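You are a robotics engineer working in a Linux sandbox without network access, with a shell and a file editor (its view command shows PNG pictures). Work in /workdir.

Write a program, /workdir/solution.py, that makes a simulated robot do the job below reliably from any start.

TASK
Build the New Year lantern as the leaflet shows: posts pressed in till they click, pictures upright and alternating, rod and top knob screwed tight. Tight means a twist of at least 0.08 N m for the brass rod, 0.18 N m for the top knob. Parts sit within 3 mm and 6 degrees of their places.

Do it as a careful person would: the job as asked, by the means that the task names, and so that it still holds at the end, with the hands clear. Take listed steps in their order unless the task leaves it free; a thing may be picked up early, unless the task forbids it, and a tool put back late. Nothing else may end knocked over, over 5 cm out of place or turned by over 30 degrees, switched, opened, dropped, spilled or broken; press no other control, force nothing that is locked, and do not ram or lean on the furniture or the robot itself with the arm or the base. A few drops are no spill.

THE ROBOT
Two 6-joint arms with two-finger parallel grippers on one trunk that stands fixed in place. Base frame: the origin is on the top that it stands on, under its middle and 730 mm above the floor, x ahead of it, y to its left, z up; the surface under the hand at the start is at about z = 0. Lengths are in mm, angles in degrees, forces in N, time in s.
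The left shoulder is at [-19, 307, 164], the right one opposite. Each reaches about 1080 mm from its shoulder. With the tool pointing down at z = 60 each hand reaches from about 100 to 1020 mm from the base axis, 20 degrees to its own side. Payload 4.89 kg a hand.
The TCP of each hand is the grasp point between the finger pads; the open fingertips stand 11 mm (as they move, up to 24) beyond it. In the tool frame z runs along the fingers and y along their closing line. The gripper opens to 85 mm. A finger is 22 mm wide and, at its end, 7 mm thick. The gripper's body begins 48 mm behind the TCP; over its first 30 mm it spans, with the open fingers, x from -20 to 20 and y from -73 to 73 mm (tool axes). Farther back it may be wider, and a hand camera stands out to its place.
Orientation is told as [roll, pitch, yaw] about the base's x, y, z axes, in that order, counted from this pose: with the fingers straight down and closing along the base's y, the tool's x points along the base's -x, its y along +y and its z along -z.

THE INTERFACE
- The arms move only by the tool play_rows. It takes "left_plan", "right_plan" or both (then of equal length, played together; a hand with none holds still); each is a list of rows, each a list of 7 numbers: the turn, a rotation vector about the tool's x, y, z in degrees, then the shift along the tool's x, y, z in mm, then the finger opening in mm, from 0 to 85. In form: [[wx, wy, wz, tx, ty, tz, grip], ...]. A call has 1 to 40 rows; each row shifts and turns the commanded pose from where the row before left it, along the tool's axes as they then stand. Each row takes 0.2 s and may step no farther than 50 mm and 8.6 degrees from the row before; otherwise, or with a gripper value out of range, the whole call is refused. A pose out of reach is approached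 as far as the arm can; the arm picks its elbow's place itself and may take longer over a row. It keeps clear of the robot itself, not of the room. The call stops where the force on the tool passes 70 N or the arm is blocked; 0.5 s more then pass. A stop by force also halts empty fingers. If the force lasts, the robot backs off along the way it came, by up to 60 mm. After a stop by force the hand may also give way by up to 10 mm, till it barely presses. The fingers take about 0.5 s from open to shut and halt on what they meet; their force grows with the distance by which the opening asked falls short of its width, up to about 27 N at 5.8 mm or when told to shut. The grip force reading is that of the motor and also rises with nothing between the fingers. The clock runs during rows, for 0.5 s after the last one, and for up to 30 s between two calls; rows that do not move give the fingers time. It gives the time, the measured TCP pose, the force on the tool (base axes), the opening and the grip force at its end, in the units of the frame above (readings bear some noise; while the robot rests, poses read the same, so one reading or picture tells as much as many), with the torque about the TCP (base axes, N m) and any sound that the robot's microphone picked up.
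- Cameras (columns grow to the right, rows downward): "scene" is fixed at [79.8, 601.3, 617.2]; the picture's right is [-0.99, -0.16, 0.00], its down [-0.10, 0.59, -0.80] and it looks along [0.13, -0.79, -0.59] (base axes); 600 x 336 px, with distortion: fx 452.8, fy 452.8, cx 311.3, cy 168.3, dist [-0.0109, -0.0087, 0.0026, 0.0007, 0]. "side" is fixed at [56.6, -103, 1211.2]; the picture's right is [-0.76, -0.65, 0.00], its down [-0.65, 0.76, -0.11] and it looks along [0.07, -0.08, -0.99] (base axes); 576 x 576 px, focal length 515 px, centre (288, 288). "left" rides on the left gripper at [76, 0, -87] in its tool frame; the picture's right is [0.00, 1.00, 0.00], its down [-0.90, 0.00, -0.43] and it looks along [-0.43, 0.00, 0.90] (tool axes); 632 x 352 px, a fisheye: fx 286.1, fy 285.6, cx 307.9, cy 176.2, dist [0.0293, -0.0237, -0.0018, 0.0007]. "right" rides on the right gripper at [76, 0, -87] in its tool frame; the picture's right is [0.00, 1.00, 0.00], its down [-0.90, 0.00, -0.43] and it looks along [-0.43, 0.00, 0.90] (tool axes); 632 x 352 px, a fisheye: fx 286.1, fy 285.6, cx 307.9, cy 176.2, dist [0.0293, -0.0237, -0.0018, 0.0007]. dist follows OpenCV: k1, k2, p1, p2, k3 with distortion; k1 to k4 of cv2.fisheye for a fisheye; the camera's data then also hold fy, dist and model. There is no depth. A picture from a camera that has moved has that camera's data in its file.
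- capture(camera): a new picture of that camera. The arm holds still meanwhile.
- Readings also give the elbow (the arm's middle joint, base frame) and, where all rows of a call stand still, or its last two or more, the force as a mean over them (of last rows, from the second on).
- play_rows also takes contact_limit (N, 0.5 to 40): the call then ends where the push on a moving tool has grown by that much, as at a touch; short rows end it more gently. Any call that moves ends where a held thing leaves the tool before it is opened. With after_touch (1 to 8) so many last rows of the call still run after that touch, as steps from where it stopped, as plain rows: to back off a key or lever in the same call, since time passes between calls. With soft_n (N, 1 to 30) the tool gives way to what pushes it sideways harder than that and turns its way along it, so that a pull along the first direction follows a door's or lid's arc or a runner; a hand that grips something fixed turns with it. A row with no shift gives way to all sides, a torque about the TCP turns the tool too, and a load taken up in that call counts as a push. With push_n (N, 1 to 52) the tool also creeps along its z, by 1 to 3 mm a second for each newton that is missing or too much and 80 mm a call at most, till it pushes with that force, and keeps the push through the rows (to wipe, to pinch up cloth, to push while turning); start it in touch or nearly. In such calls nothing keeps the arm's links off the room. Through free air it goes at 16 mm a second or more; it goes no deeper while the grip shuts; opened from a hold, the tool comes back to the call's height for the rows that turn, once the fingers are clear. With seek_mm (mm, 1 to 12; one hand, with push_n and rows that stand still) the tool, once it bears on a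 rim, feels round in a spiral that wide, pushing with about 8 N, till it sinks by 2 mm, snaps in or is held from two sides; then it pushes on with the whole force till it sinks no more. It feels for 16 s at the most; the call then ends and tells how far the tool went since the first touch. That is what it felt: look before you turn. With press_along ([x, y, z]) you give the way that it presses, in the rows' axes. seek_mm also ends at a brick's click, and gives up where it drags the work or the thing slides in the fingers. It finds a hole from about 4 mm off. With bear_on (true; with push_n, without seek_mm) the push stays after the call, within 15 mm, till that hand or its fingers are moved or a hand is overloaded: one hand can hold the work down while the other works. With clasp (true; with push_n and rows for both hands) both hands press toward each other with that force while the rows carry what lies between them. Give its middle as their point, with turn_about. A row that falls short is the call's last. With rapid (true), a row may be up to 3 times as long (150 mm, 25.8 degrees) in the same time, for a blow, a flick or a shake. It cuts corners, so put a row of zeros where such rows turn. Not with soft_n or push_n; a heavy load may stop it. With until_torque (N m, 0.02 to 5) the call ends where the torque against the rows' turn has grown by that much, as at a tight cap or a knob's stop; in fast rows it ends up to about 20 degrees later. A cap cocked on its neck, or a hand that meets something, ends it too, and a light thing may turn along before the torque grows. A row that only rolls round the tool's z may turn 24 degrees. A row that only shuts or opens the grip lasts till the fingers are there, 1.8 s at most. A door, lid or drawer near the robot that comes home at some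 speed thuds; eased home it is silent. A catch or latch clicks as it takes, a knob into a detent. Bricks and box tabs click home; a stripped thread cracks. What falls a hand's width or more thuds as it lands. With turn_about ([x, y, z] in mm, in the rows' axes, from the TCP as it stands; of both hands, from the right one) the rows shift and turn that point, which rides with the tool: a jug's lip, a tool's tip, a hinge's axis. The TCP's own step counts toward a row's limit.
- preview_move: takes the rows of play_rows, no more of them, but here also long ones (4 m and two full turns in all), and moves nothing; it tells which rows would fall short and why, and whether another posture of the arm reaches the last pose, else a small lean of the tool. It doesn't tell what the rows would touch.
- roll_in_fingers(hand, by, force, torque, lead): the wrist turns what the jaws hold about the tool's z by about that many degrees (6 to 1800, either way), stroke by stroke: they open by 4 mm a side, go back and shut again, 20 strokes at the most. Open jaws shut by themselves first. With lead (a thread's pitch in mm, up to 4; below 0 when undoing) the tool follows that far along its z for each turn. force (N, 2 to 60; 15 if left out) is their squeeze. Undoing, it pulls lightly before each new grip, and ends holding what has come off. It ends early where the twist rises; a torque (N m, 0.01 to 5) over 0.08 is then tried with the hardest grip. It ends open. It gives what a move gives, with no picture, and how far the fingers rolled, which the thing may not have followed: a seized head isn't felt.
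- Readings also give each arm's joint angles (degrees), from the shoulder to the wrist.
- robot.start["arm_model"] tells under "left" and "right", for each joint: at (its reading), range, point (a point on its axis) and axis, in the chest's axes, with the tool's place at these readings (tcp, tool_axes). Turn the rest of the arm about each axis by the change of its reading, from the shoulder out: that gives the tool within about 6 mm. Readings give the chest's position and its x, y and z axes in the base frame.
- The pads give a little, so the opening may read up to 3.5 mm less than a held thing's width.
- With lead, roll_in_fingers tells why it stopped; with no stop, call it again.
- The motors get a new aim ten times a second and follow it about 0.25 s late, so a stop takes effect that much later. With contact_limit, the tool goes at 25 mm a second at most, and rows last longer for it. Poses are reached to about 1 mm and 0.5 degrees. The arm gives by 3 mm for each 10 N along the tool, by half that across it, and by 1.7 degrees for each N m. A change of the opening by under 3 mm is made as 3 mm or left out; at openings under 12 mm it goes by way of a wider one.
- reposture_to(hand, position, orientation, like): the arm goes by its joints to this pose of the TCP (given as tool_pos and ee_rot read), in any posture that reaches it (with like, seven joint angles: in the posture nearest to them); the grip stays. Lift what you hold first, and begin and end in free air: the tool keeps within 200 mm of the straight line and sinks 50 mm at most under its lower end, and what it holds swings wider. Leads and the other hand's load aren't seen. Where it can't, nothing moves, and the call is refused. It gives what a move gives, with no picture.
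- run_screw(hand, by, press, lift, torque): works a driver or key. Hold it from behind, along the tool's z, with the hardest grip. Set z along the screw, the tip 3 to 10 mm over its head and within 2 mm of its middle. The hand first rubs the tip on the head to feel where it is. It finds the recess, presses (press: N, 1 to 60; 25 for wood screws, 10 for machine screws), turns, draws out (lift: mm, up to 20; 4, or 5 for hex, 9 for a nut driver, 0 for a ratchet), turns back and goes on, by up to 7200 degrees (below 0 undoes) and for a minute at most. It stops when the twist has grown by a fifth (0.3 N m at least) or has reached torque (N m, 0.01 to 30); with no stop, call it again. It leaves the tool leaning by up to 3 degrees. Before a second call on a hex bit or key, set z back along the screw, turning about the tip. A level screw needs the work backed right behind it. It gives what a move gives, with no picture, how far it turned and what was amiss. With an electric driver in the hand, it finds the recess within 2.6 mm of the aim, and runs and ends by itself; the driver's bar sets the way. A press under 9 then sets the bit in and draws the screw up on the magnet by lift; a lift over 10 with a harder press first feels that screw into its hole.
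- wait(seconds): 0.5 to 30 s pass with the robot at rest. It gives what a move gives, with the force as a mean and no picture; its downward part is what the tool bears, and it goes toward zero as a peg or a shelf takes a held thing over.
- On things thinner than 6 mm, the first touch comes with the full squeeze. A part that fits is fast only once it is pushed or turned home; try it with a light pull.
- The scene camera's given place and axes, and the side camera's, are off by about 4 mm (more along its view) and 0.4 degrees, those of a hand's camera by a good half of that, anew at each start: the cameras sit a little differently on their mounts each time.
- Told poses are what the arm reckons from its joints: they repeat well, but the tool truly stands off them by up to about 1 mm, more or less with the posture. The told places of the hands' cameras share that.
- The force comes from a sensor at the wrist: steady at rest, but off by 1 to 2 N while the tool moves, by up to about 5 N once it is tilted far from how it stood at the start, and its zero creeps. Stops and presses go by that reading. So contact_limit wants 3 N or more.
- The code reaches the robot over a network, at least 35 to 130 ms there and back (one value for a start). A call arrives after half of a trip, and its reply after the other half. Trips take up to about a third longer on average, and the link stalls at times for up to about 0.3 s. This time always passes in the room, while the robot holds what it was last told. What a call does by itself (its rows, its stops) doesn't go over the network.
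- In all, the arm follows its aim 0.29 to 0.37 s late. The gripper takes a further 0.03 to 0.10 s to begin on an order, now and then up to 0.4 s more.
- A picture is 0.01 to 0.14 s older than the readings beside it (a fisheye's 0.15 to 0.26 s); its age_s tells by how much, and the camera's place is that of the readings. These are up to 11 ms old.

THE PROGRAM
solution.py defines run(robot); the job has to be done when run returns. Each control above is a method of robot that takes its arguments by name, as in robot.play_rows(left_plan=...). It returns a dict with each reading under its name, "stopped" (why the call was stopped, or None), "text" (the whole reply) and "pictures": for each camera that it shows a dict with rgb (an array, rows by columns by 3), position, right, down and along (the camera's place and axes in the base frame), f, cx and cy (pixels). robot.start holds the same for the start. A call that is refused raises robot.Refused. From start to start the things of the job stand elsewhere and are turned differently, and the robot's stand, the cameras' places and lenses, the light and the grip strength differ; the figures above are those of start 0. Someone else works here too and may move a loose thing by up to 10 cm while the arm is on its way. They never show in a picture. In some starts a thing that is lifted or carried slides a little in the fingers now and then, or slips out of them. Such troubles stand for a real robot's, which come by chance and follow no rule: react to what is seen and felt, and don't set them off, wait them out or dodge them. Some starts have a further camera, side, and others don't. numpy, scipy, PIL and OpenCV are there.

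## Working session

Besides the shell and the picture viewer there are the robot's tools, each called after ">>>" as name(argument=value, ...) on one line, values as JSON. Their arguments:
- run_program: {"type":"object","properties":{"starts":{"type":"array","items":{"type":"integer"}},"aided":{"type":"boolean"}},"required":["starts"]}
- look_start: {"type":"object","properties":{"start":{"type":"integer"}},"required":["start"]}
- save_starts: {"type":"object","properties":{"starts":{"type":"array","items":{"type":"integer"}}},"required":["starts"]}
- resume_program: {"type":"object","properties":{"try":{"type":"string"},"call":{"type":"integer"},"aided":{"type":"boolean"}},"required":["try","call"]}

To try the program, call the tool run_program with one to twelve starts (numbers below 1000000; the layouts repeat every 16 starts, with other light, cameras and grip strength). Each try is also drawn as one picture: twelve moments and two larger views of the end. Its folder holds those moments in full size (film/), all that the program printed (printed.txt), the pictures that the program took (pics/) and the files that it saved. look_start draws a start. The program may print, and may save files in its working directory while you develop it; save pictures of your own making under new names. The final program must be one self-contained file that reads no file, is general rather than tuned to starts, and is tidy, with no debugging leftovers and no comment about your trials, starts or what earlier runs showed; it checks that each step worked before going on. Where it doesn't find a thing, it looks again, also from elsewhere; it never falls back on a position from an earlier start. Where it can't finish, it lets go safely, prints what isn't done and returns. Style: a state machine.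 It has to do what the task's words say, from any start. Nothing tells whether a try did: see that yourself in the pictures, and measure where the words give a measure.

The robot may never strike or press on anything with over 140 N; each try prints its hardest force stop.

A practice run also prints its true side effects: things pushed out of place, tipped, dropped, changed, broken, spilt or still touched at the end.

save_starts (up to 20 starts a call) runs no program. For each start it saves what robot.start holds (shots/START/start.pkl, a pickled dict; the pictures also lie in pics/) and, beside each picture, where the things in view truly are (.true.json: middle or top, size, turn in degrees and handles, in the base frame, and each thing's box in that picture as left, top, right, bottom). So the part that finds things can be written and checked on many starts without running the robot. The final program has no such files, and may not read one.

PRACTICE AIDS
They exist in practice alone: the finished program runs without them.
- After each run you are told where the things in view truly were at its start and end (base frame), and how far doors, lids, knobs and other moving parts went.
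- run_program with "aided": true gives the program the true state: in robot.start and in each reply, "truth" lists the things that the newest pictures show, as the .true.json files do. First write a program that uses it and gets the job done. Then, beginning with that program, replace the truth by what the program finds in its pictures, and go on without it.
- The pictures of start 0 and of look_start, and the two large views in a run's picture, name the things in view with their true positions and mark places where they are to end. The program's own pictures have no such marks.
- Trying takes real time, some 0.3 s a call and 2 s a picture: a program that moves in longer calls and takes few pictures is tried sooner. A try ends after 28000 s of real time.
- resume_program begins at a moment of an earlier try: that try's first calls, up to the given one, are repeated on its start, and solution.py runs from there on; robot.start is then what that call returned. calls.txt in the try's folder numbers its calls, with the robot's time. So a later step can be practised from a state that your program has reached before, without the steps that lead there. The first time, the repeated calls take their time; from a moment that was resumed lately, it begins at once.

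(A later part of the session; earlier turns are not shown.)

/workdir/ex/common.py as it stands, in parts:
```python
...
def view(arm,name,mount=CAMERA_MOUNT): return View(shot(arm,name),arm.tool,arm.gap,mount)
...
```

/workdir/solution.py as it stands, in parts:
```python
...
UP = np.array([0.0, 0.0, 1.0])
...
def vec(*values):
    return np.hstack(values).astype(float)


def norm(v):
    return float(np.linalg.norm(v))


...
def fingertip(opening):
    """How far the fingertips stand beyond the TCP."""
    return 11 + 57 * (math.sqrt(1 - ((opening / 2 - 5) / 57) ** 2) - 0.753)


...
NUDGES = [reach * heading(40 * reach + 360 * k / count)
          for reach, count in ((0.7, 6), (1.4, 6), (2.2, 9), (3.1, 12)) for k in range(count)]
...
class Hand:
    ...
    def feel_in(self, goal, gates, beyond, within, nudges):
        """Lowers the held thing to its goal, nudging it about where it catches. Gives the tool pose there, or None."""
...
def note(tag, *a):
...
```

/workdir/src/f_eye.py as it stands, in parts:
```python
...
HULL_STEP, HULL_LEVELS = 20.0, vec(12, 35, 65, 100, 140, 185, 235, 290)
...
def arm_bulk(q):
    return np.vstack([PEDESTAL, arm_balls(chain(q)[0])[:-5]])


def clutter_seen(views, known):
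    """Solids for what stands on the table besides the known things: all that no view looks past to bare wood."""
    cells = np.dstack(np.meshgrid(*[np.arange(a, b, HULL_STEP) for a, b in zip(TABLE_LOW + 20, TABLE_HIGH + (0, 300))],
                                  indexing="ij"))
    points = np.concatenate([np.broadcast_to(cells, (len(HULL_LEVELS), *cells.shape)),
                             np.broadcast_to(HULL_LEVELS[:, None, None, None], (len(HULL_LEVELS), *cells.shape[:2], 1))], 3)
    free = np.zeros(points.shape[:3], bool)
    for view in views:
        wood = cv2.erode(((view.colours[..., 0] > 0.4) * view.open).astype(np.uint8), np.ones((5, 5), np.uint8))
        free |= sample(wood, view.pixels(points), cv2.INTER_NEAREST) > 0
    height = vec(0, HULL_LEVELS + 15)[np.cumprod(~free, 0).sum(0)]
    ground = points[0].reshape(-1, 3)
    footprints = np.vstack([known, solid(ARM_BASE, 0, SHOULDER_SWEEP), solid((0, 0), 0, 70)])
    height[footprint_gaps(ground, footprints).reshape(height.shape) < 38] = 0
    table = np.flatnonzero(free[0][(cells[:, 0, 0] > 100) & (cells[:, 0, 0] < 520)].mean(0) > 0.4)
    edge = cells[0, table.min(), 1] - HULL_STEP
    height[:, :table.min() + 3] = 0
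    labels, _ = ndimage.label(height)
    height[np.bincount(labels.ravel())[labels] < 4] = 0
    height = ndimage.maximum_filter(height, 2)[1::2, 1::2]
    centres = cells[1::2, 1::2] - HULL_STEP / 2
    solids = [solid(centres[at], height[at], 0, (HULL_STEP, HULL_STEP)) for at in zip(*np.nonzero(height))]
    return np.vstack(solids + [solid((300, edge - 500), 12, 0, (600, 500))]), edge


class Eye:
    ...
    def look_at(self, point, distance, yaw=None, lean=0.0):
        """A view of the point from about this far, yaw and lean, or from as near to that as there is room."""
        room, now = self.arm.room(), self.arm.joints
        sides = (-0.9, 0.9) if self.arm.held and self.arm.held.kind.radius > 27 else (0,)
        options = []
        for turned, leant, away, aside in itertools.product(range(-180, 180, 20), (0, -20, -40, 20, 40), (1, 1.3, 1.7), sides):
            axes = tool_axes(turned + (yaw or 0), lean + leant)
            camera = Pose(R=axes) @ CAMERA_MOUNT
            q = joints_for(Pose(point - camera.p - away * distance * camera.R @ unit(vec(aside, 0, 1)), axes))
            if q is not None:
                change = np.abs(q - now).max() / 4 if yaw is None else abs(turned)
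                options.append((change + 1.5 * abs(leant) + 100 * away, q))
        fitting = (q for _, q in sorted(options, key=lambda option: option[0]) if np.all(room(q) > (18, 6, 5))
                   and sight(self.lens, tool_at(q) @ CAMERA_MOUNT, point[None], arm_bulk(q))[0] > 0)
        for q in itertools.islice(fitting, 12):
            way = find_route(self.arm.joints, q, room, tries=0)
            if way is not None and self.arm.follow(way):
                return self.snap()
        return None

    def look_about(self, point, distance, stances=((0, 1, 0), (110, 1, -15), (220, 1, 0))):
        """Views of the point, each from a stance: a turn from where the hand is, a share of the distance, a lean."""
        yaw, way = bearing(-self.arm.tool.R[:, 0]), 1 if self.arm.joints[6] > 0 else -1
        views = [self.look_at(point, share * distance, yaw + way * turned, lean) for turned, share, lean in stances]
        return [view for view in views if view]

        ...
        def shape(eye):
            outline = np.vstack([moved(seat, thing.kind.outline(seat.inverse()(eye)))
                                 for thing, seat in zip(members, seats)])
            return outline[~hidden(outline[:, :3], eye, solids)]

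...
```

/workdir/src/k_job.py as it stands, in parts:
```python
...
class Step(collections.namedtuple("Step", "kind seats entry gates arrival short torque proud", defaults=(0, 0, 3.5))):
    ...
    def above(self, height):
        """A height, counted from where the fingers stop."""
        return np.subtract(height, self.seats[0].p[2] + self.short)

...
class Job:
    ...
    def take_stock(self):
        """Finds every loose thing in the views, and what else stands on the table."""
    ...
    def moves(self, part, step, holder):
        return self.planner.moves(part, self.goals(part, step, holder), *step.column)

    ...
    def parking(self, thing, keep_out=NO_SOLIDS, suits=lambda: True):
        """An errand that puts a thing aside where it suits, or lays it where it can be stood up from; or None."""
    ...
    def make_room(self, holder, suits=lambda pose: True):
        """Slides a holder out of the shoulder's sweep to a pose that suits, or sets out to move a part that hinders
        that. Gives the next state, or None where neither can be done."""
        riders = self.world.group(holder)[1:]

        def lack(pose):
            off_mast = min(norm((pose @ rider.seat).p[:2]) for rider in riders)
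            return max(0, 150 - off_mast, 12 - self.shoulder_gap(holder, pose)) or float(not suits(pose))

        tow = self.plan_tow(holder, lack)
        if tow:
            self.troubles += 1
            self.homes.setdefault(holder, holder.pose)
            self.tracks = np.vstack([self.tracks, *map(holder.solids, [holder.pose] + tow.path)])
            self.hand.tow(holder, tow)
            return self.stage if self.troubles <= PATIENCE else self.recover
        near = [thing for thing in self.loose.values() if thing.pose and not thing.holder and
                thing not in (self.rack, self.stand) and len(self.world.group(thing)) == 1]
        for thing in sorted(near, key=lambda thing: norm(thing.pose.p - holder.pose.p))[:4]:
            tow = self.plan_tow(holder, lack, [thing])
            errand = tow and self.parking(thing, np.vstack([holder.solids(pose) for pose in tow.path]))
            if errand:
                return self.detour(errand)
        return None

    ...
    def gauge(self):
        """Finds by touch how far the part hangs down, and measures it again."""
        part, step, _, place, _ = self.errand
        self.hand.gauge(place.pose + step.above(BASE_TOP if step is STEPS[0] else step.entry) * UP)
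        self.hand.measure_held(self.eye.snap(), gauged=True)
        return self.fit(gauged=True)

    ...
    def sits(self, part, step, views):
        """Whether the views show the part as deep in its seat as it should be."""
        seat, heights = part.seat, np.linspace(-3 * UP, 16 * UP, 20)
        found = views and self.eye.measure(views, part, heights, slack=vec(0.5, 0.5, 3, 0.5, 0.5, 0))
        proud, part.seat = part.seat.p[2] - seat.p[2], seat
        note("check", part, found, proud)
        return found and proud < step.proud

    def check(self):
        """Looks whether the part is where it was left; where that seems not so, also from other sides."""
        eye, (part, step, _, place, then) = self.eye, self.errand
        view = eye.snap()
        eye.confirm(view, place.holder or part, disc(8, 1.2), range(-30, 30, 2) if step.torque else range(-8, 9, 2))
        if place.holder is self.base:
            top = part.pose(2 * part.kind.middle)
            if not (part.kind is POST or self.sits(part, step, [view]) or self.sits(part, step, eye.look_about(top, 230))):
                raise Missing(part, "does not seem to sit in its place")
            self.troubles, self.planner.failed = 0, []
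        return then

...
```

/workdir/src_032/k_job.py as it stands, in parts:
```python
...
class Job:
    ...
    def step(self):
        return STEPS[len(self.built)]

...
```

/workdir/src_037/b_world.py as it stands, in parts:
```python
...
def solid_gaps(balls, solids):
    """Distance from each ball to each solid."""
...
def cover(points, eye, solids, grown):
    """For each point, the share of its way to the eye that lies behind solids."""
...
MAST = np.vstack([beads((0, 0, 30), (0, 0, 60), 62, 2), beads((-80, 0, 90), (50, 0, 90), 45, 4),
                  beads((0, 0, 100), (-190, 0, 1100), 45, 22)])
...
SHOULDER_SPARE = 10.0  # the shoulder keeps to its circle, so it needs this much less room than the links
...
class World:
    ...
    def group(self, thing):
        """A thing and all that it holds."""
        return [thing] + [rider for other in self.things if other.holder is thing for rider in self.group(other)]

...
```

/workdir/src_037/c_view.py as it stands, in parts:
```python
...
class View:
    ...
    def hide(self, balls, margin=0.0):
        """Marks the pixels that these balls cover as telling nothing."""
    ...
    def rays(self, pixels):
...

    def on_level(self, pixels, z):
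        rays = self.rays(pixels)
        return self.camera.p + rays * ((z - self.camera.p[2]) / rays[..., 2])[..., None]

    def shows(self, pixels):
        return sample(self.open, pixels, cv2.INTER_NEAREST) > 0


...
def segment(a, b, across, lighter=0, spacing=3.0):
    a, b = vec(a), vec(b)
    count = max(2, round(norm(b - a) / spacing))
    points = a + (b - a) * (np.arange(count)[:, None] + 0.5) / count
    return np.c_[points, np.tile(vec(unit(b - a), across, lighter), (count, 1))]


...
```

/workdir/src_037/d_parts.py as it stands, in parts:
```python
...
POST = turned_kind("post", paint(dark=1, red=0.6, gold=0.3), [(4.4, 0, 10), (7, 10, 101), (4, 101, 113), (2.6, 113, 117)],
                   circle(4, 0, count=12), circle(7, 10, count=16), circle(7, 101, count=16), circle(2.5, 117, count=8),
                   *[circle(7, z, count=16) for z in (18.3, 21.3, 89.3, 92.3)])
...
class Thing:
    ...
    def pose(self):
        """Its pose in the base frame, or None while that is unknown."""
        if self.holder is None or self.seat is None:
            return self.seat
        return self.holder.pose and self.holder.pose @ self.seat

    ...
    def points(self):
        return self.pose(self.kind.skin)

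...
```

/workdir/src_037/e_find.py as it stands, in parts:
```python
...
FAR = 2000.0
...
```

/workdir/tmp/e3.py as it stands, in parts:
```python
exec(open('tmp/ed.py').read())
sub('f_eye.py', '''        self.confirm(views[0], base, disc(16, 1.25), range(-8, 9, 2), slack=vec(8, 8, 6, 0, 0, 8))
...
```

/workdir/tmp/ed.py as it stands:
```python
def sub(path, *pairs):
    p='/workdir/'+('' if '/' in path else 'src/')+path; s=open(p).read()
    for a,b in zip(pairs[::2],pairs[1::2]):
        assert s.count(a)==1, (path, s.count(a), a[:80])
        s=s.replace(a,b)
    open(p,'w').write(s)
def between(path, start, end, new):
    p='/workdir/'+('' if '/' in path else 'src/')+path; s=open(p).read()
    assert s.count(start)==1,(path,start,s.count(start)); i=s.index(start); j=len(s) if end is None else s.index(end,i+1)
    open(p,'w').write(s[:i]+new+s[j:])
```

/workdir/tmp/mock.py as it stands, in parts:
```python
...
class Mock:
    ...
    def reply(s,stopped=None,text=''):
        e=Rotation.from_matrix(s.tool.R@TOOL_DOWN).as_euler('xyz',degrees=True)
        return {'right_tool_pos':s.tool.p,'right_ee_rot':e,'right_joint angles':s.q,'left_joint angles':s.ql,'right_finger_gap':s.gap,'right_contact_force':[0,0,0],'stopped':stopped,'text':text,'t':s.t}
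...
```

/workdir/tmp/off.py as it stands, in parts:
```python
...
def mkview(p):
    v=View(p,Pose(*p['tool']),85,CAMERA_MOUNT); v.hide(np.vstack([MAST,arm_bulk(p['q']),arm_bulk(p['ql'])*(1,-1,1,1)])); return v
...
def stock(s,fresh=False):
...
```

```bash
cd /workdir && cat src/g_plan.py; awk 'length>120 {print FILENAME":"FNR": "length}' src/*.py
```

```text
# ---------------------------------------------------------------- choosing grips

PAD = np.array([(x, 0, z) for x in np.linspace(-11, 11, 12) for z in np.linspace(-36, 0, 19)])
ANY_YAW = [flat((0, 0), yaw) for yaw in range(0, 360, 15)]
ANY_LEAN = (0, 15, -15, 30, -30, 45, -45, -60)
SIDE_LEANS = (45, -45, 60, -60, 30, -30, 0)
TOW_LEANS = (0, -25, 25, -40, 40, -50, 50)
COMFORT = vec(7, 14, 12)
BACK_OFF = 55.0
SHOVES = (45, 85, 125)
# The rack's slots are open at their ends, so a pane can only turn the rack on the spot or pull it along its length.
PANE_STEPS = (flat((0, 16)), flat((0, -16)), flat((0, 0), 10), flat((0, 0), -10))
ALL_STEPS = (*PANE_STEPS, flat((16, 0)), flat((-16, 0)))


def lengthwise(kind, *heights):
    """Places along a part that lies, named by their heights on it when it stands."""
    return [flat((kind.height / 2 - z, 0), yaw) for z in heights for yaw in (0, 180)]


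def crosswise(*ys):
    return [flat((0, y), yaw) for y in ys for yaw in (-90, 90)]


# How to take a part that rests so: its width there, the heights between which the pads lie, the places and leans
# of the hand, and how much wider than the part the fingers open.
Hold = collections.namedtuple("Hold", "kinds width low top places leans spare rest", defaults=[Pose()])
HOLDS = [
    Hold([BASE], 8, 27.5, 37, ANY_YAW, ANY_LEAN, 26),
    Hold([ROD], 14, 118, 155, ANY_YAW, ANY_LEAN[:-1], 18),
    Hold([RING], 58, 1.5, 10, ANY_YAW, (-60, -66, -54, 0, 30, -30), 18),
    Hold([TUBE], 55, 32, 70, ANY_YAW, (-60, -66, -54, 45, 55, 0, 25, -25, -42), 20),
    Hold([POST], 14, 68, 101, ANY_YAW, ANY_LEAN[:-1], 14),
    Hold([CROWN], 34.6, 1.5, 10, [side_place(k) @ turned for k in range(6) for turned in ANY_YAW[::12]],
         (-33, 33, -42, 42, -24, 24), 14),
    Hold(PANES, 4, 105, 126, ANY_YAW[::12], (-20, 20, -28, 28, -36, 36, -45, 45), 11),
    Hold([ROOF], 33, 44.5, 56, ANY_YAW, ANY_LEAN, 20),
    Hold([JADE], 30, 1.5, 10, ANY_YAW, ANY_LEAN, 20),
    Hold([KNOB], 28, 2, 16, ANY_YAW, ANY_LEAN, 20),
    Hold([STAND], 78, 3, 20, crosswise(-74, 74), TOW_LEANS, 7),
    Hold([RACK], 62, 10, 30, crosswise(-72, -36, 0, 36, 72), TOW_LEANS, 16)]
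FALLEN_HOLDS = [
    Hold([ROD], 14, 1.2, 10, lengthwise(ROD, 95), SIDE_LEANS, 14, ROD.lying),
    Hold([TUBE], 55, 15.5, 32, lengthwise(TUBE, 45), SIDE_LEANS, 20, TUBE.lying),
    Hold([POST], 14, 1.2, 10, lengthwise(POST, 84, 55, 28), SIDE_LEANS, 14, POST.lying),
    Hold([KNOB], 28, 2, 18, lengthwise(KNOB, 18, 8), SIDE_LEANS, 20, KNOB.lying),
    Hold(PANES, 52, 0.5, 4, lengthwise(BLOSSOM, 95, 63, 118), SIDE_LEANS, 14, BLOSSOM.lying),
    Hold(PANES, 4, 36, 52, lengthwise(BLOSSOM, 105, 70), SIDE_LEANS, 14, ON_EDGE)]

Grip = collections.namedtuple("Grip", "tool width opening cost")
Move = collections.namedtuple("Move", "grip goal way_in way_out merit")
Tow = collections.namedtuple("Tow", "handle grip way_in path")
Shove = collections.namedtuple("Shove", "tool way_in stroke way_out")


def tow_path(start, steps, linked, lack):
    """A short chain of linked poses, made of these steps, to one that lacks nothing; or None."""
    queue, seen = [(0, 0, 0, [start], None)], {(0, 0, 0)}
    while queue and len(seen) < 3000:
        *_, cost, path, last = heapq.heappop(queue)
        for step in steps:
            pose = path[-1] @ step
            cell = tuple(np.rint(vec((pose.p - start.p)[:2], wrap(pose.yaw - start.yaw)) / 10))
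            fresh = cell not in seen
            seen.add(cell)
            if fresh and linked(path[-1], pose):
                spent, left = cost + (1 if step is last else 3), lack(pose)
                if left <= 0:
                    return path + [pose]
                heapq.heappush(queue, (spent + left / 10, len(seen), spent, path + [pose], step))
    return None


def pinch(place, low, top, lean, width):
    """The tool pose whose pads reach down to low and have the place in the middle of what they touch below top."""
    axes = tool_axes(place.yaw, lean)
    pad = (PAD + fingertip(width) * UP) @ axes.T
    floor = pad[:, 2].min()
    touching = pad[pad[:, 2] < floor + top - low]
    return Pose(vec(place.p[:2] - touching[:, :2].mean(0), low - floor), axes)


def symmetries(kind):
    return ANY_YAW[::len(ANY_YAW) // kind.fold] if kind.fold else ANY_YAW


@functools.cache
def upright_grips(kind):
    """The ways to take a part that stands upright, as tool poses in its own frame."""
    return [Grip(pinch(place, hold.low, hold.top, lean, hold.width), hold.width, hold.width + hold.spare, 0.04 * rank)
            for hold in HOLDS if kind in hold.kinds for place in hold.places for rank, lean in enumerate(hold.leans)]


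@functools.cache
def fallen_grips(kind):
    """The same for a part that has fallen over."""
    grips = []
    for hold in (hold for hold in FALLEN_HOLDS if kind in hold.kinds):
        for (spot, place), (rank, lean) in itertools.product(enumerate(hold.places), enumerate(hold.leans)):
            tool = hold.rest.inverse() @ pinch(place, hold.low, hold.top, lean, hold.width)
            if solid_gaps(placed(tool, HAND_BODY), kind.blocks).min() > 3:
                grips += [Grip(turned @ tool, hold.width, hold.width + hold.spare, 0.04 * rank + 0.12 * (spot // 2))
                          for turned in symmetries(kind)]
    return grips


@functools.cache
def pokes():
    """Tool poses, leaning every way, whose shut fingertips just touch the table at the origin."""
    tips = hand_balls(0)[len(HAND_BODY):]
    leans = [vec(0, 0, 0)] + [lean * heading(towards) for lean in (20, 40, 58) for towards in range(0, 360, 20)]
    tools = [Pose(R=turn(lean) @ tool_axes(yaw)) for lean in leans for yaw in range(0, 360, 45)]
    return [tool - vec(tool((fingertip(0) - 6) * UP)[:2], (tool(tips[:, :3])[:, 2] - tips[:, 3]).min()) for tool in tools]


def from_above(tool, grip):
    """Whether the hand points down, with its fingers about level and clear of the table."""
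    if tool.R[2, 2] > -0.3 or abs(tool.R[2, 1]) > 0.5:
        return False
    corner = vec(-11, -grip.opening / 2 - 7) @ np.abs(tool.R[2, :2]) + fingertip(grip.width) * tool.R[2, 2]
    return tool.p[2] + corner > 0.2


def grips_on(thing):
    pose, kind = thing.pose, thing.kind
    grips = upright_grips(kind) * (pose.tilt < 75) + fallen_grips(kind) * (pose.tilt > 15)
    return [grip for grip in grips if from_above(pose @ grip.tool, grip)]


def pose_key(pose):
    return np.rint(np.append(pose.p, 100 * pose.R) + 0.123).astype(int).tobytes()


def alike(a, b):
    return norm(a.p - b.p) < 25 and np.trace(a.R.T @ b.R) > 2.94


class Planner:
    """Chooses how to take a thing so that it can also be put where it has to go."""

    def __init__(self, arm, world):
        self.arm, self.world = arm, world
        self.failed = []

    def judge(self, opening, ignore):
        """A function that tells how comfortably the hand gets through some tool poses; below 0 it doesn't."""
        room, known = self.world.room(opening, ignore=ignore), {}
        low, high = self.world.swing_range(self.arm.joints[0], ignore)

        def comfort(tool):
            key = pose_key(tool)
            if key not in known:
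                q = joints_for(tool)
                barred = q is None or not low < q[0] < high or any(alike(tool, bad) for bad in self.failed)
                known[key] = -1.0 if barred else float(np.min((room(q) - (0.5, 2, 0)) / COMFORT))
            return known[key]

        def merit(tools):
            values = []
            for tool in tools:
                values.append(min(comfort(tool), 2.0))
                if values[-1] < 0:
                    return -1.0
            return min(*values, 1.0) + 0.15 * np.mean(values)

        return merit

    @staticmethod
    def way(tool, merit, up):
        """The merit of going straight up from the tool pose and of the better way to back off, and that way."""
        straight = [tool + z * UP for z in np.linspace(5, up, 2 + int(up / 45))]
        if joints_for(tool - 4 * UP) is None or merit(straight) < 0:
            return -1.0, UP
        return max(((merit(straight + [tool + along * s for s in (BACK_OFF / 2, BACK_OFF)]), along)
                    for along in (UP, -tool.R[:, 2])), key=lambda pair: pair[0])

    def lift(self, thing):
        """How far a thing has to go straight up to come free of what it stands in or on."""
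        points, solids = np.vstack([thing.points, thing.pose.p]), self.world.known(self.world.group(thing))
        under = footprint_gaps(points, solids, nearest=False) < 0
        return 20 + (solids[:, 8] - points[:, 2:])[under].max(initial=0)

    def judges(self, thing, grips):
        return {opening: self.judge(opening, self.world.group(thing)) for opening in {grip.opening for grip in grips}}

    def placings(self, thing, goals, rise, upright, grips):
        """The moves that bring the thing, once held, down from rise above one of the goals; the best first."""
        judges, known, moves = self.judges(thing, grips), {}, []
        for grip, goal in itertools.product(grips, goals):
            tool, merit = goal @ grip.tool, judges[grip.opening]
            if not from_above(tool, grip) or upright and tool.R[2, 2] > -0.999:
                continue
            key = (grip.opening, pose_key(tool))
            if key not in known:
                value, way_out = self.way(tool, merit, rise)
                if upright and value >= 0:
                    rolled = [Pose(tool.p + 5 * UP, yawed(angle) @ tool.R) for angle in range(-100, 101, 20)]
                    value = min(value, merit(rolled))
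                known[key] = (value - abs(joints_for(tool + 5 * UP)[6]) / 1200, way_out) if value >= 0 else None
            if known[key]:
                moves.append(Move(grip, goal, UP, known[key][1], max(0.0, known[key][0])))
        return sorted(moves, key=lambda move: -move.merit)

    def takings(self, thing):
        """The grips by which the thing can be lifted, each with its merit and the way to come at it."""
        grips, pose, lift = grips_on(thing), thing.pose, self.lift(thing)
        judges = self.judges(thing, grips)
        takings = [(grip, *self.way(pose @ grip.tool, judges[grip.opening], lift)) for grip in grips]
        return [taking for taking in takings if taking[1] >= 0]

    def access(self, thing, other, pose):
        """The merit of the best way to lift a thing, were some loose thing at this pose; below 0 there is none."""
        start = other.pose
        other.put(pose)
        merits = [merit for _, merit, _ in self.takings(thing)]
        other.put(start)
        return max(merits, default=-1.0)

    def moves(self, thing, goals, rise, upright=False):
        """The moves that lift the thing and bring it down from rise above one of the goals; the best first."""
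        if thing is self.arm.held:
            return self.placings(thing, goals, rise, upright, [self.arm.grip._replace(tool=thing.seat.inverse())])
        takings, moves = {grip: (merit, way_in) for grip, merit, way_in in self.takings(thing)}, []
        for move in self.placings(thing, goals, rise, upright, list(takings)):
            taking, way_in = takings[move.grip]
            merit = 0.7 * min(taking, move.merit) + 0.15 * (taking + move.merit)
            moves.append(move._replace(way_in=way_in, merit=merit * (1 - move.grip.cost)))
        return sorted(moves, key=lambda move: -move.merit)

    def reaches(self, tool, opening):
        """Whether there is a plain route from where the arm is to this tool pose."""
        return find_route(self.arm.joints, joints_for(tool), self.world.room(opening), tries=0) is not None

    def passable(self, thing, moves, rise):
        """The best of the moves for which there are routes to the thing and with it to the goal, or None."""
        held, lift, rejected = thing is self.arm.held, self.lift(thing), []
        for move in moves:
            taking, giving = thing.pose @ move.grip.tool, move.goal @ move.grip.tool
            if len(rejected) > 24:
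                break
            if any(alike(tool, bad) for bad in rejected for tool in (taking, giving)):
                continue
            room = self.world.room_holding(thing, move.grip.tool.inverse(), move.grip.width)
            lifted = self.arm.joints if held else joints_for(taking + lift * UP)
            if not held and not self.reaches(taking + BACK_OFF * move.way_in, move.grip.opening):
                rejected.append(taking)
            elif find_route(lifted, joints_for(giving + rise * UP), room, tries=0) is None:
                rejected.append(giving)
            else:
                return move
        return None

    def shove(self, thing, wanted):
        """How the shut fingertips push a thing over the table so that the wanted one is better taken, or None."""
        pose, points, group = thing.pose, thing.points, self.world.group(thing)
        middle, others, pushes = pose(thing.kind.middle), self.world.solids(group), []
        for way, length in itertools.product(map(heading, range(0, 360, 20)), SHOVES):
            gaps = [point_gaps(points + along * way, others).min() for along in np.arange(0, length + 16, 10)]
            if min(gaps) > min(gaps[0], 3) - 3:
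                gain = self.access(wanted, thing, pose + length * way) + min(gaps[-1], 60) / 100 - length / 200
                pushes.append((gain, way, length))
        coming, pushing = self.judge(0, ()), self.judge(0, group)
        for _, way, length in sorted(pushes, key=lambda push: -push[0]):
            behind = middle * (1, 1, 0) + (((points - middle) @ way).min() - 18) * way + max(1.0, middle[2] - 9) * UP
            stroke, options = (length + 9) * way, []
            for tool in (poke + behind for poke in pokes()):
                merit, way_in = self.way(tool, coming, 10)
                if merit >= 0:
                    end, way_out = self.way(tool + stroke, pushing, 10)
                    merit = min(merit, end, pushing([tool + share * stroke for share in (0.25, 0.5, 0.75)]))
                if merit >= 0:
                    options.append((merit - 0.2 * tool.R[2, 2], Shove(tool, way_in, stroke, way_out)))
            for _, shove in sorted(options, key=lambda option: -option[0])[:6]:
                if self.reaches(shove.tool + BACK_OFF * shove.way_in, 0):
                    return shove
        return None

    def tow(self, holder, handles, lack, table_edge, ignore=()):
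        """How to slide a holder by one of the handles to a pose that lacks nothing, were some things out of the way.

        Where no one grip gets it there, this is the first leg of the way. None where there is no way.
        """
        start, group, opening = holder.pose, self.world.group(holder), upright_grips(handles[0].kind)[0].opening
        steps = ALL_STEPS if holder in handles else PANE_STEPS
        others = np.vstack([self.world.solids([*group, *ignore]), solid((0, 0), 0, 62), solid(ARM_BASE, 0, 85),
                            solid((300, table_edge - 470), 0, 0, (600, 500))])
        others = others[footprint_gaps(start.p[None], others, nearest=False)[0] < 420]
        rim = holder.kind.skin[holder.kind.skin[:, 2] == 0]
        least = min(6.0, footprint_gaps(start(rim), others).min() - 1)
        towing = self.judge(opening, [*group, *ignore])
        riders = np.vstack([holder.kind.blocks] + [rider.solids(rider.seat) for rider in group[1:]])

        def clear(_, pose):
            return footprint_gaps(pose(rim), others).min() >= least

        def holds(tow, pose):
            tool = pose @ start.inverse() @ tow.handle.pose @ tow.grip.tool
            return (towing([tool, tool + BACK_OFF * UP]) >= 0 and
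                    solid_gaps(arm_balls(chain(joints_for(tool))[0]), solids_at(pose, riders)).min() > 2)

        def path_by(tows):
            linked = lambda a, b: clear(a, b) and any(holds(tow, b) and holds(tow, a) for tow in tows)
            return tow_path(start, steps, linked, lack)

        def reached(tow):
            return ignore or self.reaches(tow.handle.pose @ tow.grip.tool + BACK_OFF * tow.way_in, opening)

        def leg(tow, path):
            return tow._replace(path=list(itertools.takewhile(functools.partial(holds, tow), path)))

        free, rated = tow_path(start, steps, clear, lack), []
        for handle in handles if free else ():
            taking = self.judge(opening, [handle, *ignore])
            for grip in grips_on(handle):
                merit, way_in = self.way(handle.pose @ grip.tool, taking, 10)
                tow = Tow(handle, grip, way_in, None)
                rated.append((merit, merit + holds(tow, free[-1]) - norm(handle.pose.p - start.p) / 400, tow))
        takeable = [tow for merit, _, tow in sorted(rated, key=lambda entry: -entry[1]) if merit >= 0]
        for tow in filter(reached, takeable[:10 if steps is PANE_STEPS else 3]):
            path = path_by([tow])
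            if path:
                return tow._replace(path=path)
        path = takeable and steps is ALL_STEPS and path_by([tow for *_, tow in rated])
        legs = sorted((leg(tow, path) for tow in takeable if path), key=lambda tow: -len(tow.path))
        return next((tow for tow in legs if len(tow.path) > 1 and reached(tow)), None)
src/b_world.py:96: 148
src/c_view.py:117: 121
src/d_parts.py:131: 122
src/e_find.py:88: 122
src/e_find.py:127: 131
src/f_eye.py:80: 124
src/f_eye.py:113: 122
src/f_eye.py:142: 127
src/g_plan.py:115: 122
src/k_job.py:237: 121
src/k_job.py:375: 121
src/k_job.py:460: 125
src/k_job.py:510: 123
```

```bash
cd /workdir && awk 'length>120 {print FILENAME":"FNR": "$0}' src/*.py; grep -n "note(" src/*.py | cut -c1-150; cat src/e_find.py
```

```text
src/b_world.py:96:             return vec(solid_gaps(ahead, near).min(initial=60), (solid_gaps(arm, solids).min(1) + SHOULDER_SPARE * (np.arange(len(arm)) < 6)).min(),
src/c_view.py:117:                      [segment((s * half_x, -half_y * 0.7, z), (s * half_x, half_y * 0.7, z), (s, 0, 0), lighter, spacing)
src/d_parts.py:131: POST = turned_kind("post", paint(dark=1, red=0.6, gold=0.3), [(4.4, 0, 10), (7, 10, 101), (4, 101, 113), (2.6, 113, 117)],
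src/e_find.py:88:             behind = cover(into(self.eye + FAR * view.rays(np.c_[columns, rows])), into(self.eye), thing.kind.blocks, 2.5)
src/e_find.py:127:         return score - 0.05 * leaning - (points[:, :32, 2].min(1) < 0) - (np.linalg.norm((places - centre)[:, :2], axis=1) > reach)
src/f_eye.py:80:                              np.broadcast_to(HULL_LEVELS[:, None, None, None], (len(HULL_LEVELS), *cells.shape[:2], 1))], 3)
src/f_eye.py:113:         view.hide(np.vstack([MAST, arm_bulk(self.arm.joints), arm_bulk(vec(reply["left_joint angles"])) * (1, -1, 1, 1)]))
src/f_eye.py:142:         for turned, leant, away, aside in itertools.product(range(-180, 180, 20), (0, -20, -40, 20, 40), (1, 1.3, 1.7), sides):
src/g_plan.py:115:     return [tool - vec(tool((fingertip(0) - 6) * UP)[:2], (tool(tips[:, :3])[:, 2] - tips[:, 3]).min()) for tool in tools]
src/k_job.py:237:         edges = [rider.seat((x * rider.kind.radius, 0, 0)) for rider in self.world.group(holder)[1:] for x in (-1, 0, 1)]
src/k_job.py:375:                 aside = self.parking(part, suits=lambda: any(m.merit > least for m in self.moves(part, step, self.base)))
src/k_job.py:460:             tool = hand.feel_in(place.pose, gates, beyond, step.above(step.entry) / 2 if step.torque else 2.5, NUDGES * sure)
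src/k_job.py:510:             if not (part.kind is POST or self.sits(part, step, [view]) or self.sits(part, step, eye.look_about(top, 230))):
src/b_world.py:256:            note("play", self)
src/f_eye.py:194:        note("measure", thing, seen.pose, seen.on_edges, seen.tone, views, None, seen.good)
src/f_eye.py:251:        note("candidates", thing, centre, reach, guesses, views, found)
src/f_eye.py:307:        note("calibrate", base, pose, on_edges, CAMERA_MOUNT.inverse() @ mount)
src/h_hand.py:54:        note("grasp", thing, grip, arm)
src/h_hand.py:122:        note("measure", thing, seen.pose, seen.on_edges, seen.tone, [view], None, seen.good)
src/h_hand.py:149:        note("lower", self.arm, tool)
src/h_hand.py:190:            note("screw", arm)
src/k_job.py:86:            note("state", self, state)
src/k_job.py:92:                note("trouble", trouble)
src/k_job.py:147:            note("stock", thing, pose, score)
src/k_job.py:322:                note("site", spot, best[0])
src/k_job.py:409:        note("move", part, move)
src/k_job.py:500:        note("check", part, found, proud)


# ---------------------------------------------------------------- finding things by their colours

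LEVELS = (3, 9, 18, 26, 45, 65, 90, 115, 150)
TABLE_LOW, TABLE_HIGH = vec(-90, -1150), vec(760, 420)


class Evidence:
    """What colour several views give each place in a grid over the table."""

    def __init__(self, views, low=TABLE_LOW, high=TABLE_HIGH, step=4.0, levels=LEVELS):
        self.step, self.levels = step, levels
        self.places = np.dstack(np.meshgrid(*[np.arange(a, b, step) for a, b in zip(low, high)], indexing="ij"))
        self.weight = np.zeros((len(levels), *self.places.shape[:2]), np.float32)
        self.votes = np.zeros((*self.weight.shape, len(COLOURS)), np.float32)
        for view in views:
            self.add(view)

    def at_level(self, z):
        return np.dstack([self.places, np.full(self.places.shape[:2], z)])

    def add(self, view):
        for k, z in enumerate(self.levels):
            points = self.at_level(z)
            pixels = view.pixels(points)
            weight = view.shows(pixels) * np.minimum(1, 550 ** 2 / np.sum((points - view.camera.p) ** 2, 2))
            self.weight[k] += weight
            self.votes[k] += sample(view.colours, pixels) * weight[..., None]

    def share(self, level, colour):
        return self.votes[level] @ colour / (self.weight[level] + 0.2)

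    def scores(self, members):
        """For each place, how well these kinds, at these poses from it, agree with the colours."""
        reach = max(np.abs(pose(kind.skin)[:, :2]).max() for kind, pose in members) + 26
        line = np.arange(-math.ceil(reach / self.step), math.ceil(reach / self.step) + 1) * self.step
        window = np.dstack(np.meshgrid(line, line, [0.0], indexing="ij"))
        gaps = lambda kind, z: np.min([point_gaps(pose.inverse()(window + z * UP), kind.blocks)
                                       for other, pose in members if other is kind], 0).reshape(window.shape[:2])
        mean = lambda image, mask: cv2.filter2D(image, -1, (mask / max(1, mask.sum())).astype(np.float32),
                                                borderType=cv2.BORDER_CONSTANT)
        per_kind, nearest = [], np.full(window.shape[:2], math.inf)
        for kind in dict.fromkeys(kind for kind, _ in members):
            layers, areas = [], []
            for k, z in enumerate(self.levels):
                gap = gaps(kind, z)
                nearest = np.minimum(nearest, gap)
                if gap.min() < 0.5:
                    share = self.share(k, kind.colour)
                    layers.append(mean(share, gap < 1) - 0.7 * mean(share, (gap > 5) & (gap < 18)))
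                    areas.append(np.sum(gap < 1) ** 2)
            per_kind.append(np.average(layers, 0, areas))
        top = max(pose(kind.skin)[:, 2].max() for kind, pose in members)
        if top < 30 and reach < 60:
            per_kind[0] -= 0.5 * mean(self.share(self.levels.index(65), members[0][0].colour), nearest < 1)
        around = (nearest > 8) & (nearest < 26)
        wood = self.share(0, paint(wood=1))
        bare = mean(wood, around) / (mean(self.weight[0] / (self.weight[0] + 0.2), around) + 0.05)
        return np.mean(per_kind, 0) * ramp(bare, 0.1, 0.5 if top > 30 or reach > 60 else 0.8)

    def best(self, members, yaws=(0,), taken=NO_SOLIDS):
        """The pose on the table, off the taken places, at which the members agree best with the colours; its score."""
        allowed = (footprint_gaps(self.places.reshape(-1, 2), taken) > 4).reshape(self.places.shape[:2])
        found = []
        for yaw in yaws:
            scores = allowed * self.scores([(kind, flat((0, 0), yaw) @ pose) for kind, pose in members])
            at = np.unravel_index(scores.argmax(), scores.shape)
            found.append((flat(self.places[at], yaw), float(scores[at])))
        return max(found, key=lambda pair: pair[1])


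FAR = 2000.0


class Backdrop:
    """A view's verdict on places: for those of a colour that no known thing accounts for, against those without it."""

    def __init__(self, view, things, clutter, colour):
        self.view, self.eye = view, view.camera.p
        self.depth, worth = np.full(view.open.shape, FAR, np.float32), np.ones(view.open.shape, np.float32)
        for corners in clutter:
            cv2.fillConvexPoly(worth, cv2.convexHull(view.pixels(corners).astype(np.int32)), 0.4)
        for thing in things:
            corners, into = view.pixels(thing.points), thing.pose.inverse()
            low, high = np.clip([corners.min(0) - 8, corners.max(0) + 8], 0, view.open.shape[::-1]).astype(int)
            columns, rows = np.mgrid[low[0]:high[0], low[1]:high[1]].reshape(2, -1)
            behind = cover(into(self.eye + FAR * view.rays(np.c_[columns, rows])), into(self.eye), thing.kind.blocks, 2.5)
            self.depth[rows, columns] = np.minimum(self.depth[rows, columns], FAR * (1 - behind))
            if thing.kind not in (RACK, STAND):
                worth[rows[behind > 0], columns[behind > 0]] = 0.3
        own = np.minimum(view.colours @ colour, 1)
        self.layers = np.dstack([own * worth - 0.5 * (1 - own), view.open, self.depth]).astype(np.float32)

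    def verdicts(self, points):
        """The verdict on each point, and whether it is in sight."""
        verdict, shown, depth = np.moveaxis(sample(self.layers, self.view.pixels(points), cv2.INTER_NEAREST), -1, 0)
        seen = shown * (np.linalg.norm(points - self.eye, axis=-1) < depth + 6)
        return np.stack([verdict * seen, seen])

    def leads(self, count, draw):
        """The eye's place and a ray through a pixel that speaks for the thing, so many times."""
        odds = (np.maximum(self.layers[..., 0], 0) ** 2 * self.view.open).ravel().astype(float) + 1e-9
        rows, columns = np.unravel_index(draw.choice(len(odds), count, p=odds / odds.sum()), self.view.open.shape)
        return np.c_[np.tile(self.eye, (count, 1)), self.view.rays(np.c_[columns, rows])]


def likely_poses(backdrops, solids, rests, yaws, tumble, centre, reach):
    """The few poses near the centre in which these solids agree best with the backdrops.

    Poses are drawn from the rests, turned by an angle within yaws; with tumble, half of them also lean any way by
    about so many degrees and may lie on top of other things. The best are then improved by small random steps.
    """
    draw = np.random.default_rng(0)
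    size = np.hypot(solids[:, 4], solids[:, 5]) + solids[:, 6] + 14
    cloud = draw.uniform(vec((solids[:, :2] - size[:, None]).min(0), solids[:, 7].min() - 14),
                         vec((solids[:, :2] + size[:, None]).max(0), solids[:, 8].max() + 14), (20000, 3))
    gaps = point_gaps(cloud, solids)
    body, halo = cloud[gaps < -0.7][:32], cloud[(gaps > 5) & (gaps < 14)][:16]
    middle = body.mean(0)
    probes = np.vstack([body, halo]) - middle

    def scores(places, axes, leaning):
        points = places[:, None] + probes @ axes.transpose(0, 2, 1)
        verdicts, seen = sum(backdrop.verdicts(points) for backdrop in backdrops)
        score = (verdicts[:, :32].mean(1) - 0.4 * verdicts[:, 32:].mean(1)) / (seen[:, :32].mean(1) + 1)
        return score - 0.05 * leaning - (points[:, :32, 2].min(1) < 0) - (np.linalg.norm((places - centre)[:, :2], axis=1) > reach)

    leads = np.vstack([backdrop.leads(60000 // len(backdrops), draw) for backdrop in backdrops])
    count = len(leads)
    leaning = (draw.random(count) < 0.5) & (tumble > 0)
    chosen = draw.integers(0, len(rests), count)
    axes = turn(draw.normal(0, tumble, (count, 3)) * leaning[:, None]) @ turn(np.outer(draw.uniform(*yaws, count), UP))
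    axes = axes @ np.array([rest.R for rest in rests])[chosen]
    lifted = draw.exponential(25, count) * (draw.random(count) < 0.6) - (probes[:32] @ axes[:, 2].T).min(0) + 2
    heights = np.where(leaning, lifted, vec(*[rest(middle)[2] for rest in rests])[chosen])
    anchors = np.einsum("nij,nj->ni", axes, probes[draw.integers(0, 32, count)])
    places = leads[:, :3] + leads[:, 3:] * ((heights + anchors[:, 2] - leads[:, 2]) / leads[:, 5])[:, None] - anchors
    near = np.flatnonzero(np.linalg.norm((places - centre)[:, :2], axis=1) < reach)[:25000]
    if not len(near):
        return []
    kept = near[np.argsort(-scores(places[near], axes[near], leaning[near]))[:120]]
    places, axes, leaning = places[kept], axes[kept], leaning[kept]
    for step in 9 * 0.78 ** np.arange(10):
        free = np.where(leaning[:, None], 1, (1, 1, 0, 0, 0, 1))
        changes = draw.normal(0, step, (12, len(places), 6)) * free * (np.arange(12) > 0)[:, None, None]
        tried = places + changes[..., :3], turn(changes[..., 3:].reshape(-1, 3)).reshape(12, -1, 3, 3) @ axes
        merits = scores(tried[0].reshape(-1, 3), tried[1].reshape(-1, 3, 3), np.tile(leaning, 12)).reshape(12, -1)
        best = merits.argmax(0), np.arange(len(places))
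        places, axes = tried[0][best], tried[1][best]
    found = []
    for k in np.argsort(-merits[best]):
        if len(found) < 4 and all(norm(places[k] - places[other]) > 15 for other in found):
            found.append(k)
    return [Pose(places[k] - axes[k] @ middle, axes[k]) for k in found]
```

```bash
cd /workdir && cat > tmp/e4.py <<'E'
exec(open('tmp/ed.py').read())
sub('b_world.py', '''            return vec(solid_gaps(ahead, near).min(initial=60), (solid_gaps(arm, solids).min(1) + SHOULDER_SPARE * (np.arange(len(arm)) < 6)).min(),
''', '''            links = solid_gaps(arm, solids).min(1) + SHOULDER_SPARE * (np.arange(len(arm)) < 6)
            return vec(solid_gaps(ahead, near).min(initial=60), links.min(),
''')
sub('c_view.py', '''[segment((s * half_x, -half_y * 0.7, z), (s * half_x, half_y * 0.7, z), (s, 0, 0), lighter, spacing)
                      for s in (-1, 1)])''', '''[segment((s * half_x, -half_y * 0.7, z), (s * half_x, half_y * 0.7, z), (s, 0, 0), lighter,
                              spacing) for s in (-1, 1)])''')
sub('d_parts.py', '''gold=0.3), [(4.4, 0, 10)''', '''gold=0.3),
                   [(4.4, 0, 10)''')
sub('e_find.py', '''            behind = cover(into(self.eye + FAR * view.rays(np.c_[columns, rows])), into(self.eye), thing.kind.blocks, 2.5)
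''', '''            ends = self.eye + FAR * view.rays(np.c_[columns, rows])
            behind = cover(into(ends), into(self.eye), thing.kind.blocks, 2.5)
''', '''        return score - 0.05 * leaning - (points[:, :32, 2].min(1) < 0) - (np.linalg.norm((places - centre)[:, :2], axis=1) > reach)
''', '''        sunk, beyond = points[:, :32, 2].min(1) < 0, np.linalg.norm((places - centre)[:, :2], axis=1) > reach
        return score - 0.05 * leaning - sunk - beyond
''')
between('f_eye.py', '    points = np.concatenate([np.broadcast_to(cells', '    free = np.zeros(points.shape', '''    points = np.stack([np.dstack([cells, np.full(cells.shape[:2], z)]) for z in HULL_LEVELS])
''')
sub('f_eye.py', '''        view.hide(np.vstack([MAST, arm_bulk(self.arm.joints), arm_bulk(vec(reply["left_joint angles"])) * (1, -1, 1, 1)]))
''', '''        left_arm = arm_bulk(vec(reply["left_joint angles"])) * (1, -1, 1, 1)
        view.hide(np.vstack([MAST, arm_bulk(self.arm.joints), left_arm]))
''', '''        options = []
        for turned, leant, away, aside in itertools.product(range(-180, 180, 20), (0, -20, -40, 20, 40), (1, 1.3, 1.7), sides):
''', '''        options, turns, leans = [], range(-180, 180, 20), (0, -20, -40, 20, 40)
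        for turned, leant, away, aside in itertools.product(turns, leans, (1, 1.3, 1.7), sides):
''')
sub('g_plan.py', '''    return [tool - vec(tool((fingertip(0) - 6) * UP)[:2], (tool(tips[:, :3])[:, 2] - tips[:, 3]).min()) for tool in tools]
''', '''    return [tool - vec(tool((fingertip(0) - 6) * UP)[:2], (tool(tips[:, :3])[:, 2] - tips[:, 3]).min())
            for tool in tools]
''')
sub('k_job.py', '''        edges = [rider.seat((x * rider.kind.radius, 0, 0)) for rider in self.world.group(holder)[1:] for x in (-1, 0, 1)]
''', '''        riders = self.world.group(holder)[1:]
        edges = [rider.seat((x * rider.kind.radius, 0, 0)) for rider in riders for x in (-1, 0, 1)]
''', '''                aside = self.parking(part, suits=lambda: any(m.merit > least for m in self.moves(part, step, self.base)))
''', '''                aside = self.parking(part, suits=lambda: any(move.merit > least
                                                             for move in self.moves(part, step, self.base)))
''', '''            tool = hand.feel_in(place.pose, gates, beyond, step.above(step.entry) / 2 if step.torque else 2.5, NUDGES * sure)
''', '''            within = step.above(step.entry) / 2 if step.torque else 2.5
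            tool = hand.feel_in(place.pose, gates, beyond, within, NUDGES * sure)
''', '''            top = part.pose(2 * part.kind.middle)
            if not (part.kind is POST or self.sits(part, step, [view]) or self.sits(part, step, eye.look_about(top, 230))):
''', '''            sits = part.kind is POST or self.sits(part, step, [view])
            if not (sits or self.sits(part, step, eye.look_about(part.pose(2 * part.kind.middle), 230))):
''')
E
python tmp/e4.py; awk 'length>120 {print FILENAME":"FNR": "$0}' src/*.py
cat > mkf.sh <<'E'
#!/bin/bash
# the clean build
cat src/[a-z]_*.py | grep -v '^ *note(' > solution.py
python -m py_compile solution.py; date; wc -l solution.py; grep -c "note(" solution.py
E
chmod +x mkf.sh; ./mkf.sh; python -m pyflakes solution.py 2>&1 | head; python - <<'E'
import ast,collections,re
src=open('/workdir/solution.py').read(); t=ast.parse(src)
names=[n.name for n in ast.walk(t) if isinstance(n,(ast.FunctionDef,ast.ClassDef))]+[x.id for n in t.body if isinstance(n,ast.Assign) for tg in n.targets for x in ast.walk(tg) if isinstance(x,ast.Name)]
for n in sorted(set(names)):
    if len(re.findall(r'\b'+re.escape(n)+r'\b',src))<2: print('unused',n)
for f in ast.walk(t):
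    if isinstance(f,ast.FunctionDef):
        st={x.id for x in ast.walk(f) if isinstance(x,ast.Name) and isinstance(x.ctx,ast.Store)}|{a.arg for a in f.args.args}; ld={x.id for x in ast.walk(f) if isinstance(x,ast.Name) and isinstance(x.ctx,ast.Load)}
        u={x for x in st-ld if x not in('_','self')}
        if u: print(f.name,u)
attrs=collections.Counter(x.attr for x in ast.walk(t) if isinstance(x,ast.Attribute) and isinstance(x.ctx,ast.Load))
print({x.attr for x in ast.walk(t) if isinstance(x,ast.Attribute) and isinstance(x.ctx,ast.Store) and not attrs[x.attr]})
E
```

```text
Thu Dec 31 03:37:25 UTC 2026
2580 solution.py
0
python3.13: No module named pyflakes
unused __add__
unused __call__
unused __matmul__
unused __sub__
unused on_level
unused run
gauge {'part'}
{'thing'}
```

```bash
cd /workdir && cat > tmp/e5.py <<'E'
exec(open('tmp/ed.py').read())
between('c_view.py','    def on_level(self, pixels, z):','    def shows(self, pixels):','')
sub('k_job.py','''        part, step, _, place, _ = self.errand
        self.hand.gauge(''','''        step, place = self.errand.step, self.errand.place
        self.hand.gauge(''')
E
python tmp/e5.py; ./mkr.sh; timeout 300 python tmp/mock.py 2; python - <<'E'
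import sys; sys.argv=['x']
exec(open('/workdir/tmp/off.py').read())
job,P=stock(3,fresh=False); c0=job.world.clutter.copy(); job.views=[mkview(p) for p in P]; job.take_stock(); print(c0.shape, job.world.clutter.shape, job.table_edge)
E
./mkf.sh; grep -n -i "truth\|open(\|pickle\|import " solution.py; cp -r src src_039; cp solution.py tmp/solution_039.py
```

```text
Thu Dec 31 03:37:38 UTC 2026
  views 7
  views 7
2 cpu 80 robot 714 calls 241 PARK:base>table13 (place_base 34s) base[ 65. 120.] ro13 li13 sh13 po12 po13 po12 po13 po13 po13 cr12 bl13 bl13 bl12 ba13 ba12 ba12 ro13 ja12 to13
(248, 9) (248, 9) -950.0
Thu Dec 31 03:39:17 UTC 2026
2576 solution.py
0
5:import collections
6:import functools
7:import heapq
8:import itertools
9:import math
11:import cv2
12:import numpy as np
13:from scipy import ndimage
14:from scipy.spatial.transform import Rotation
```

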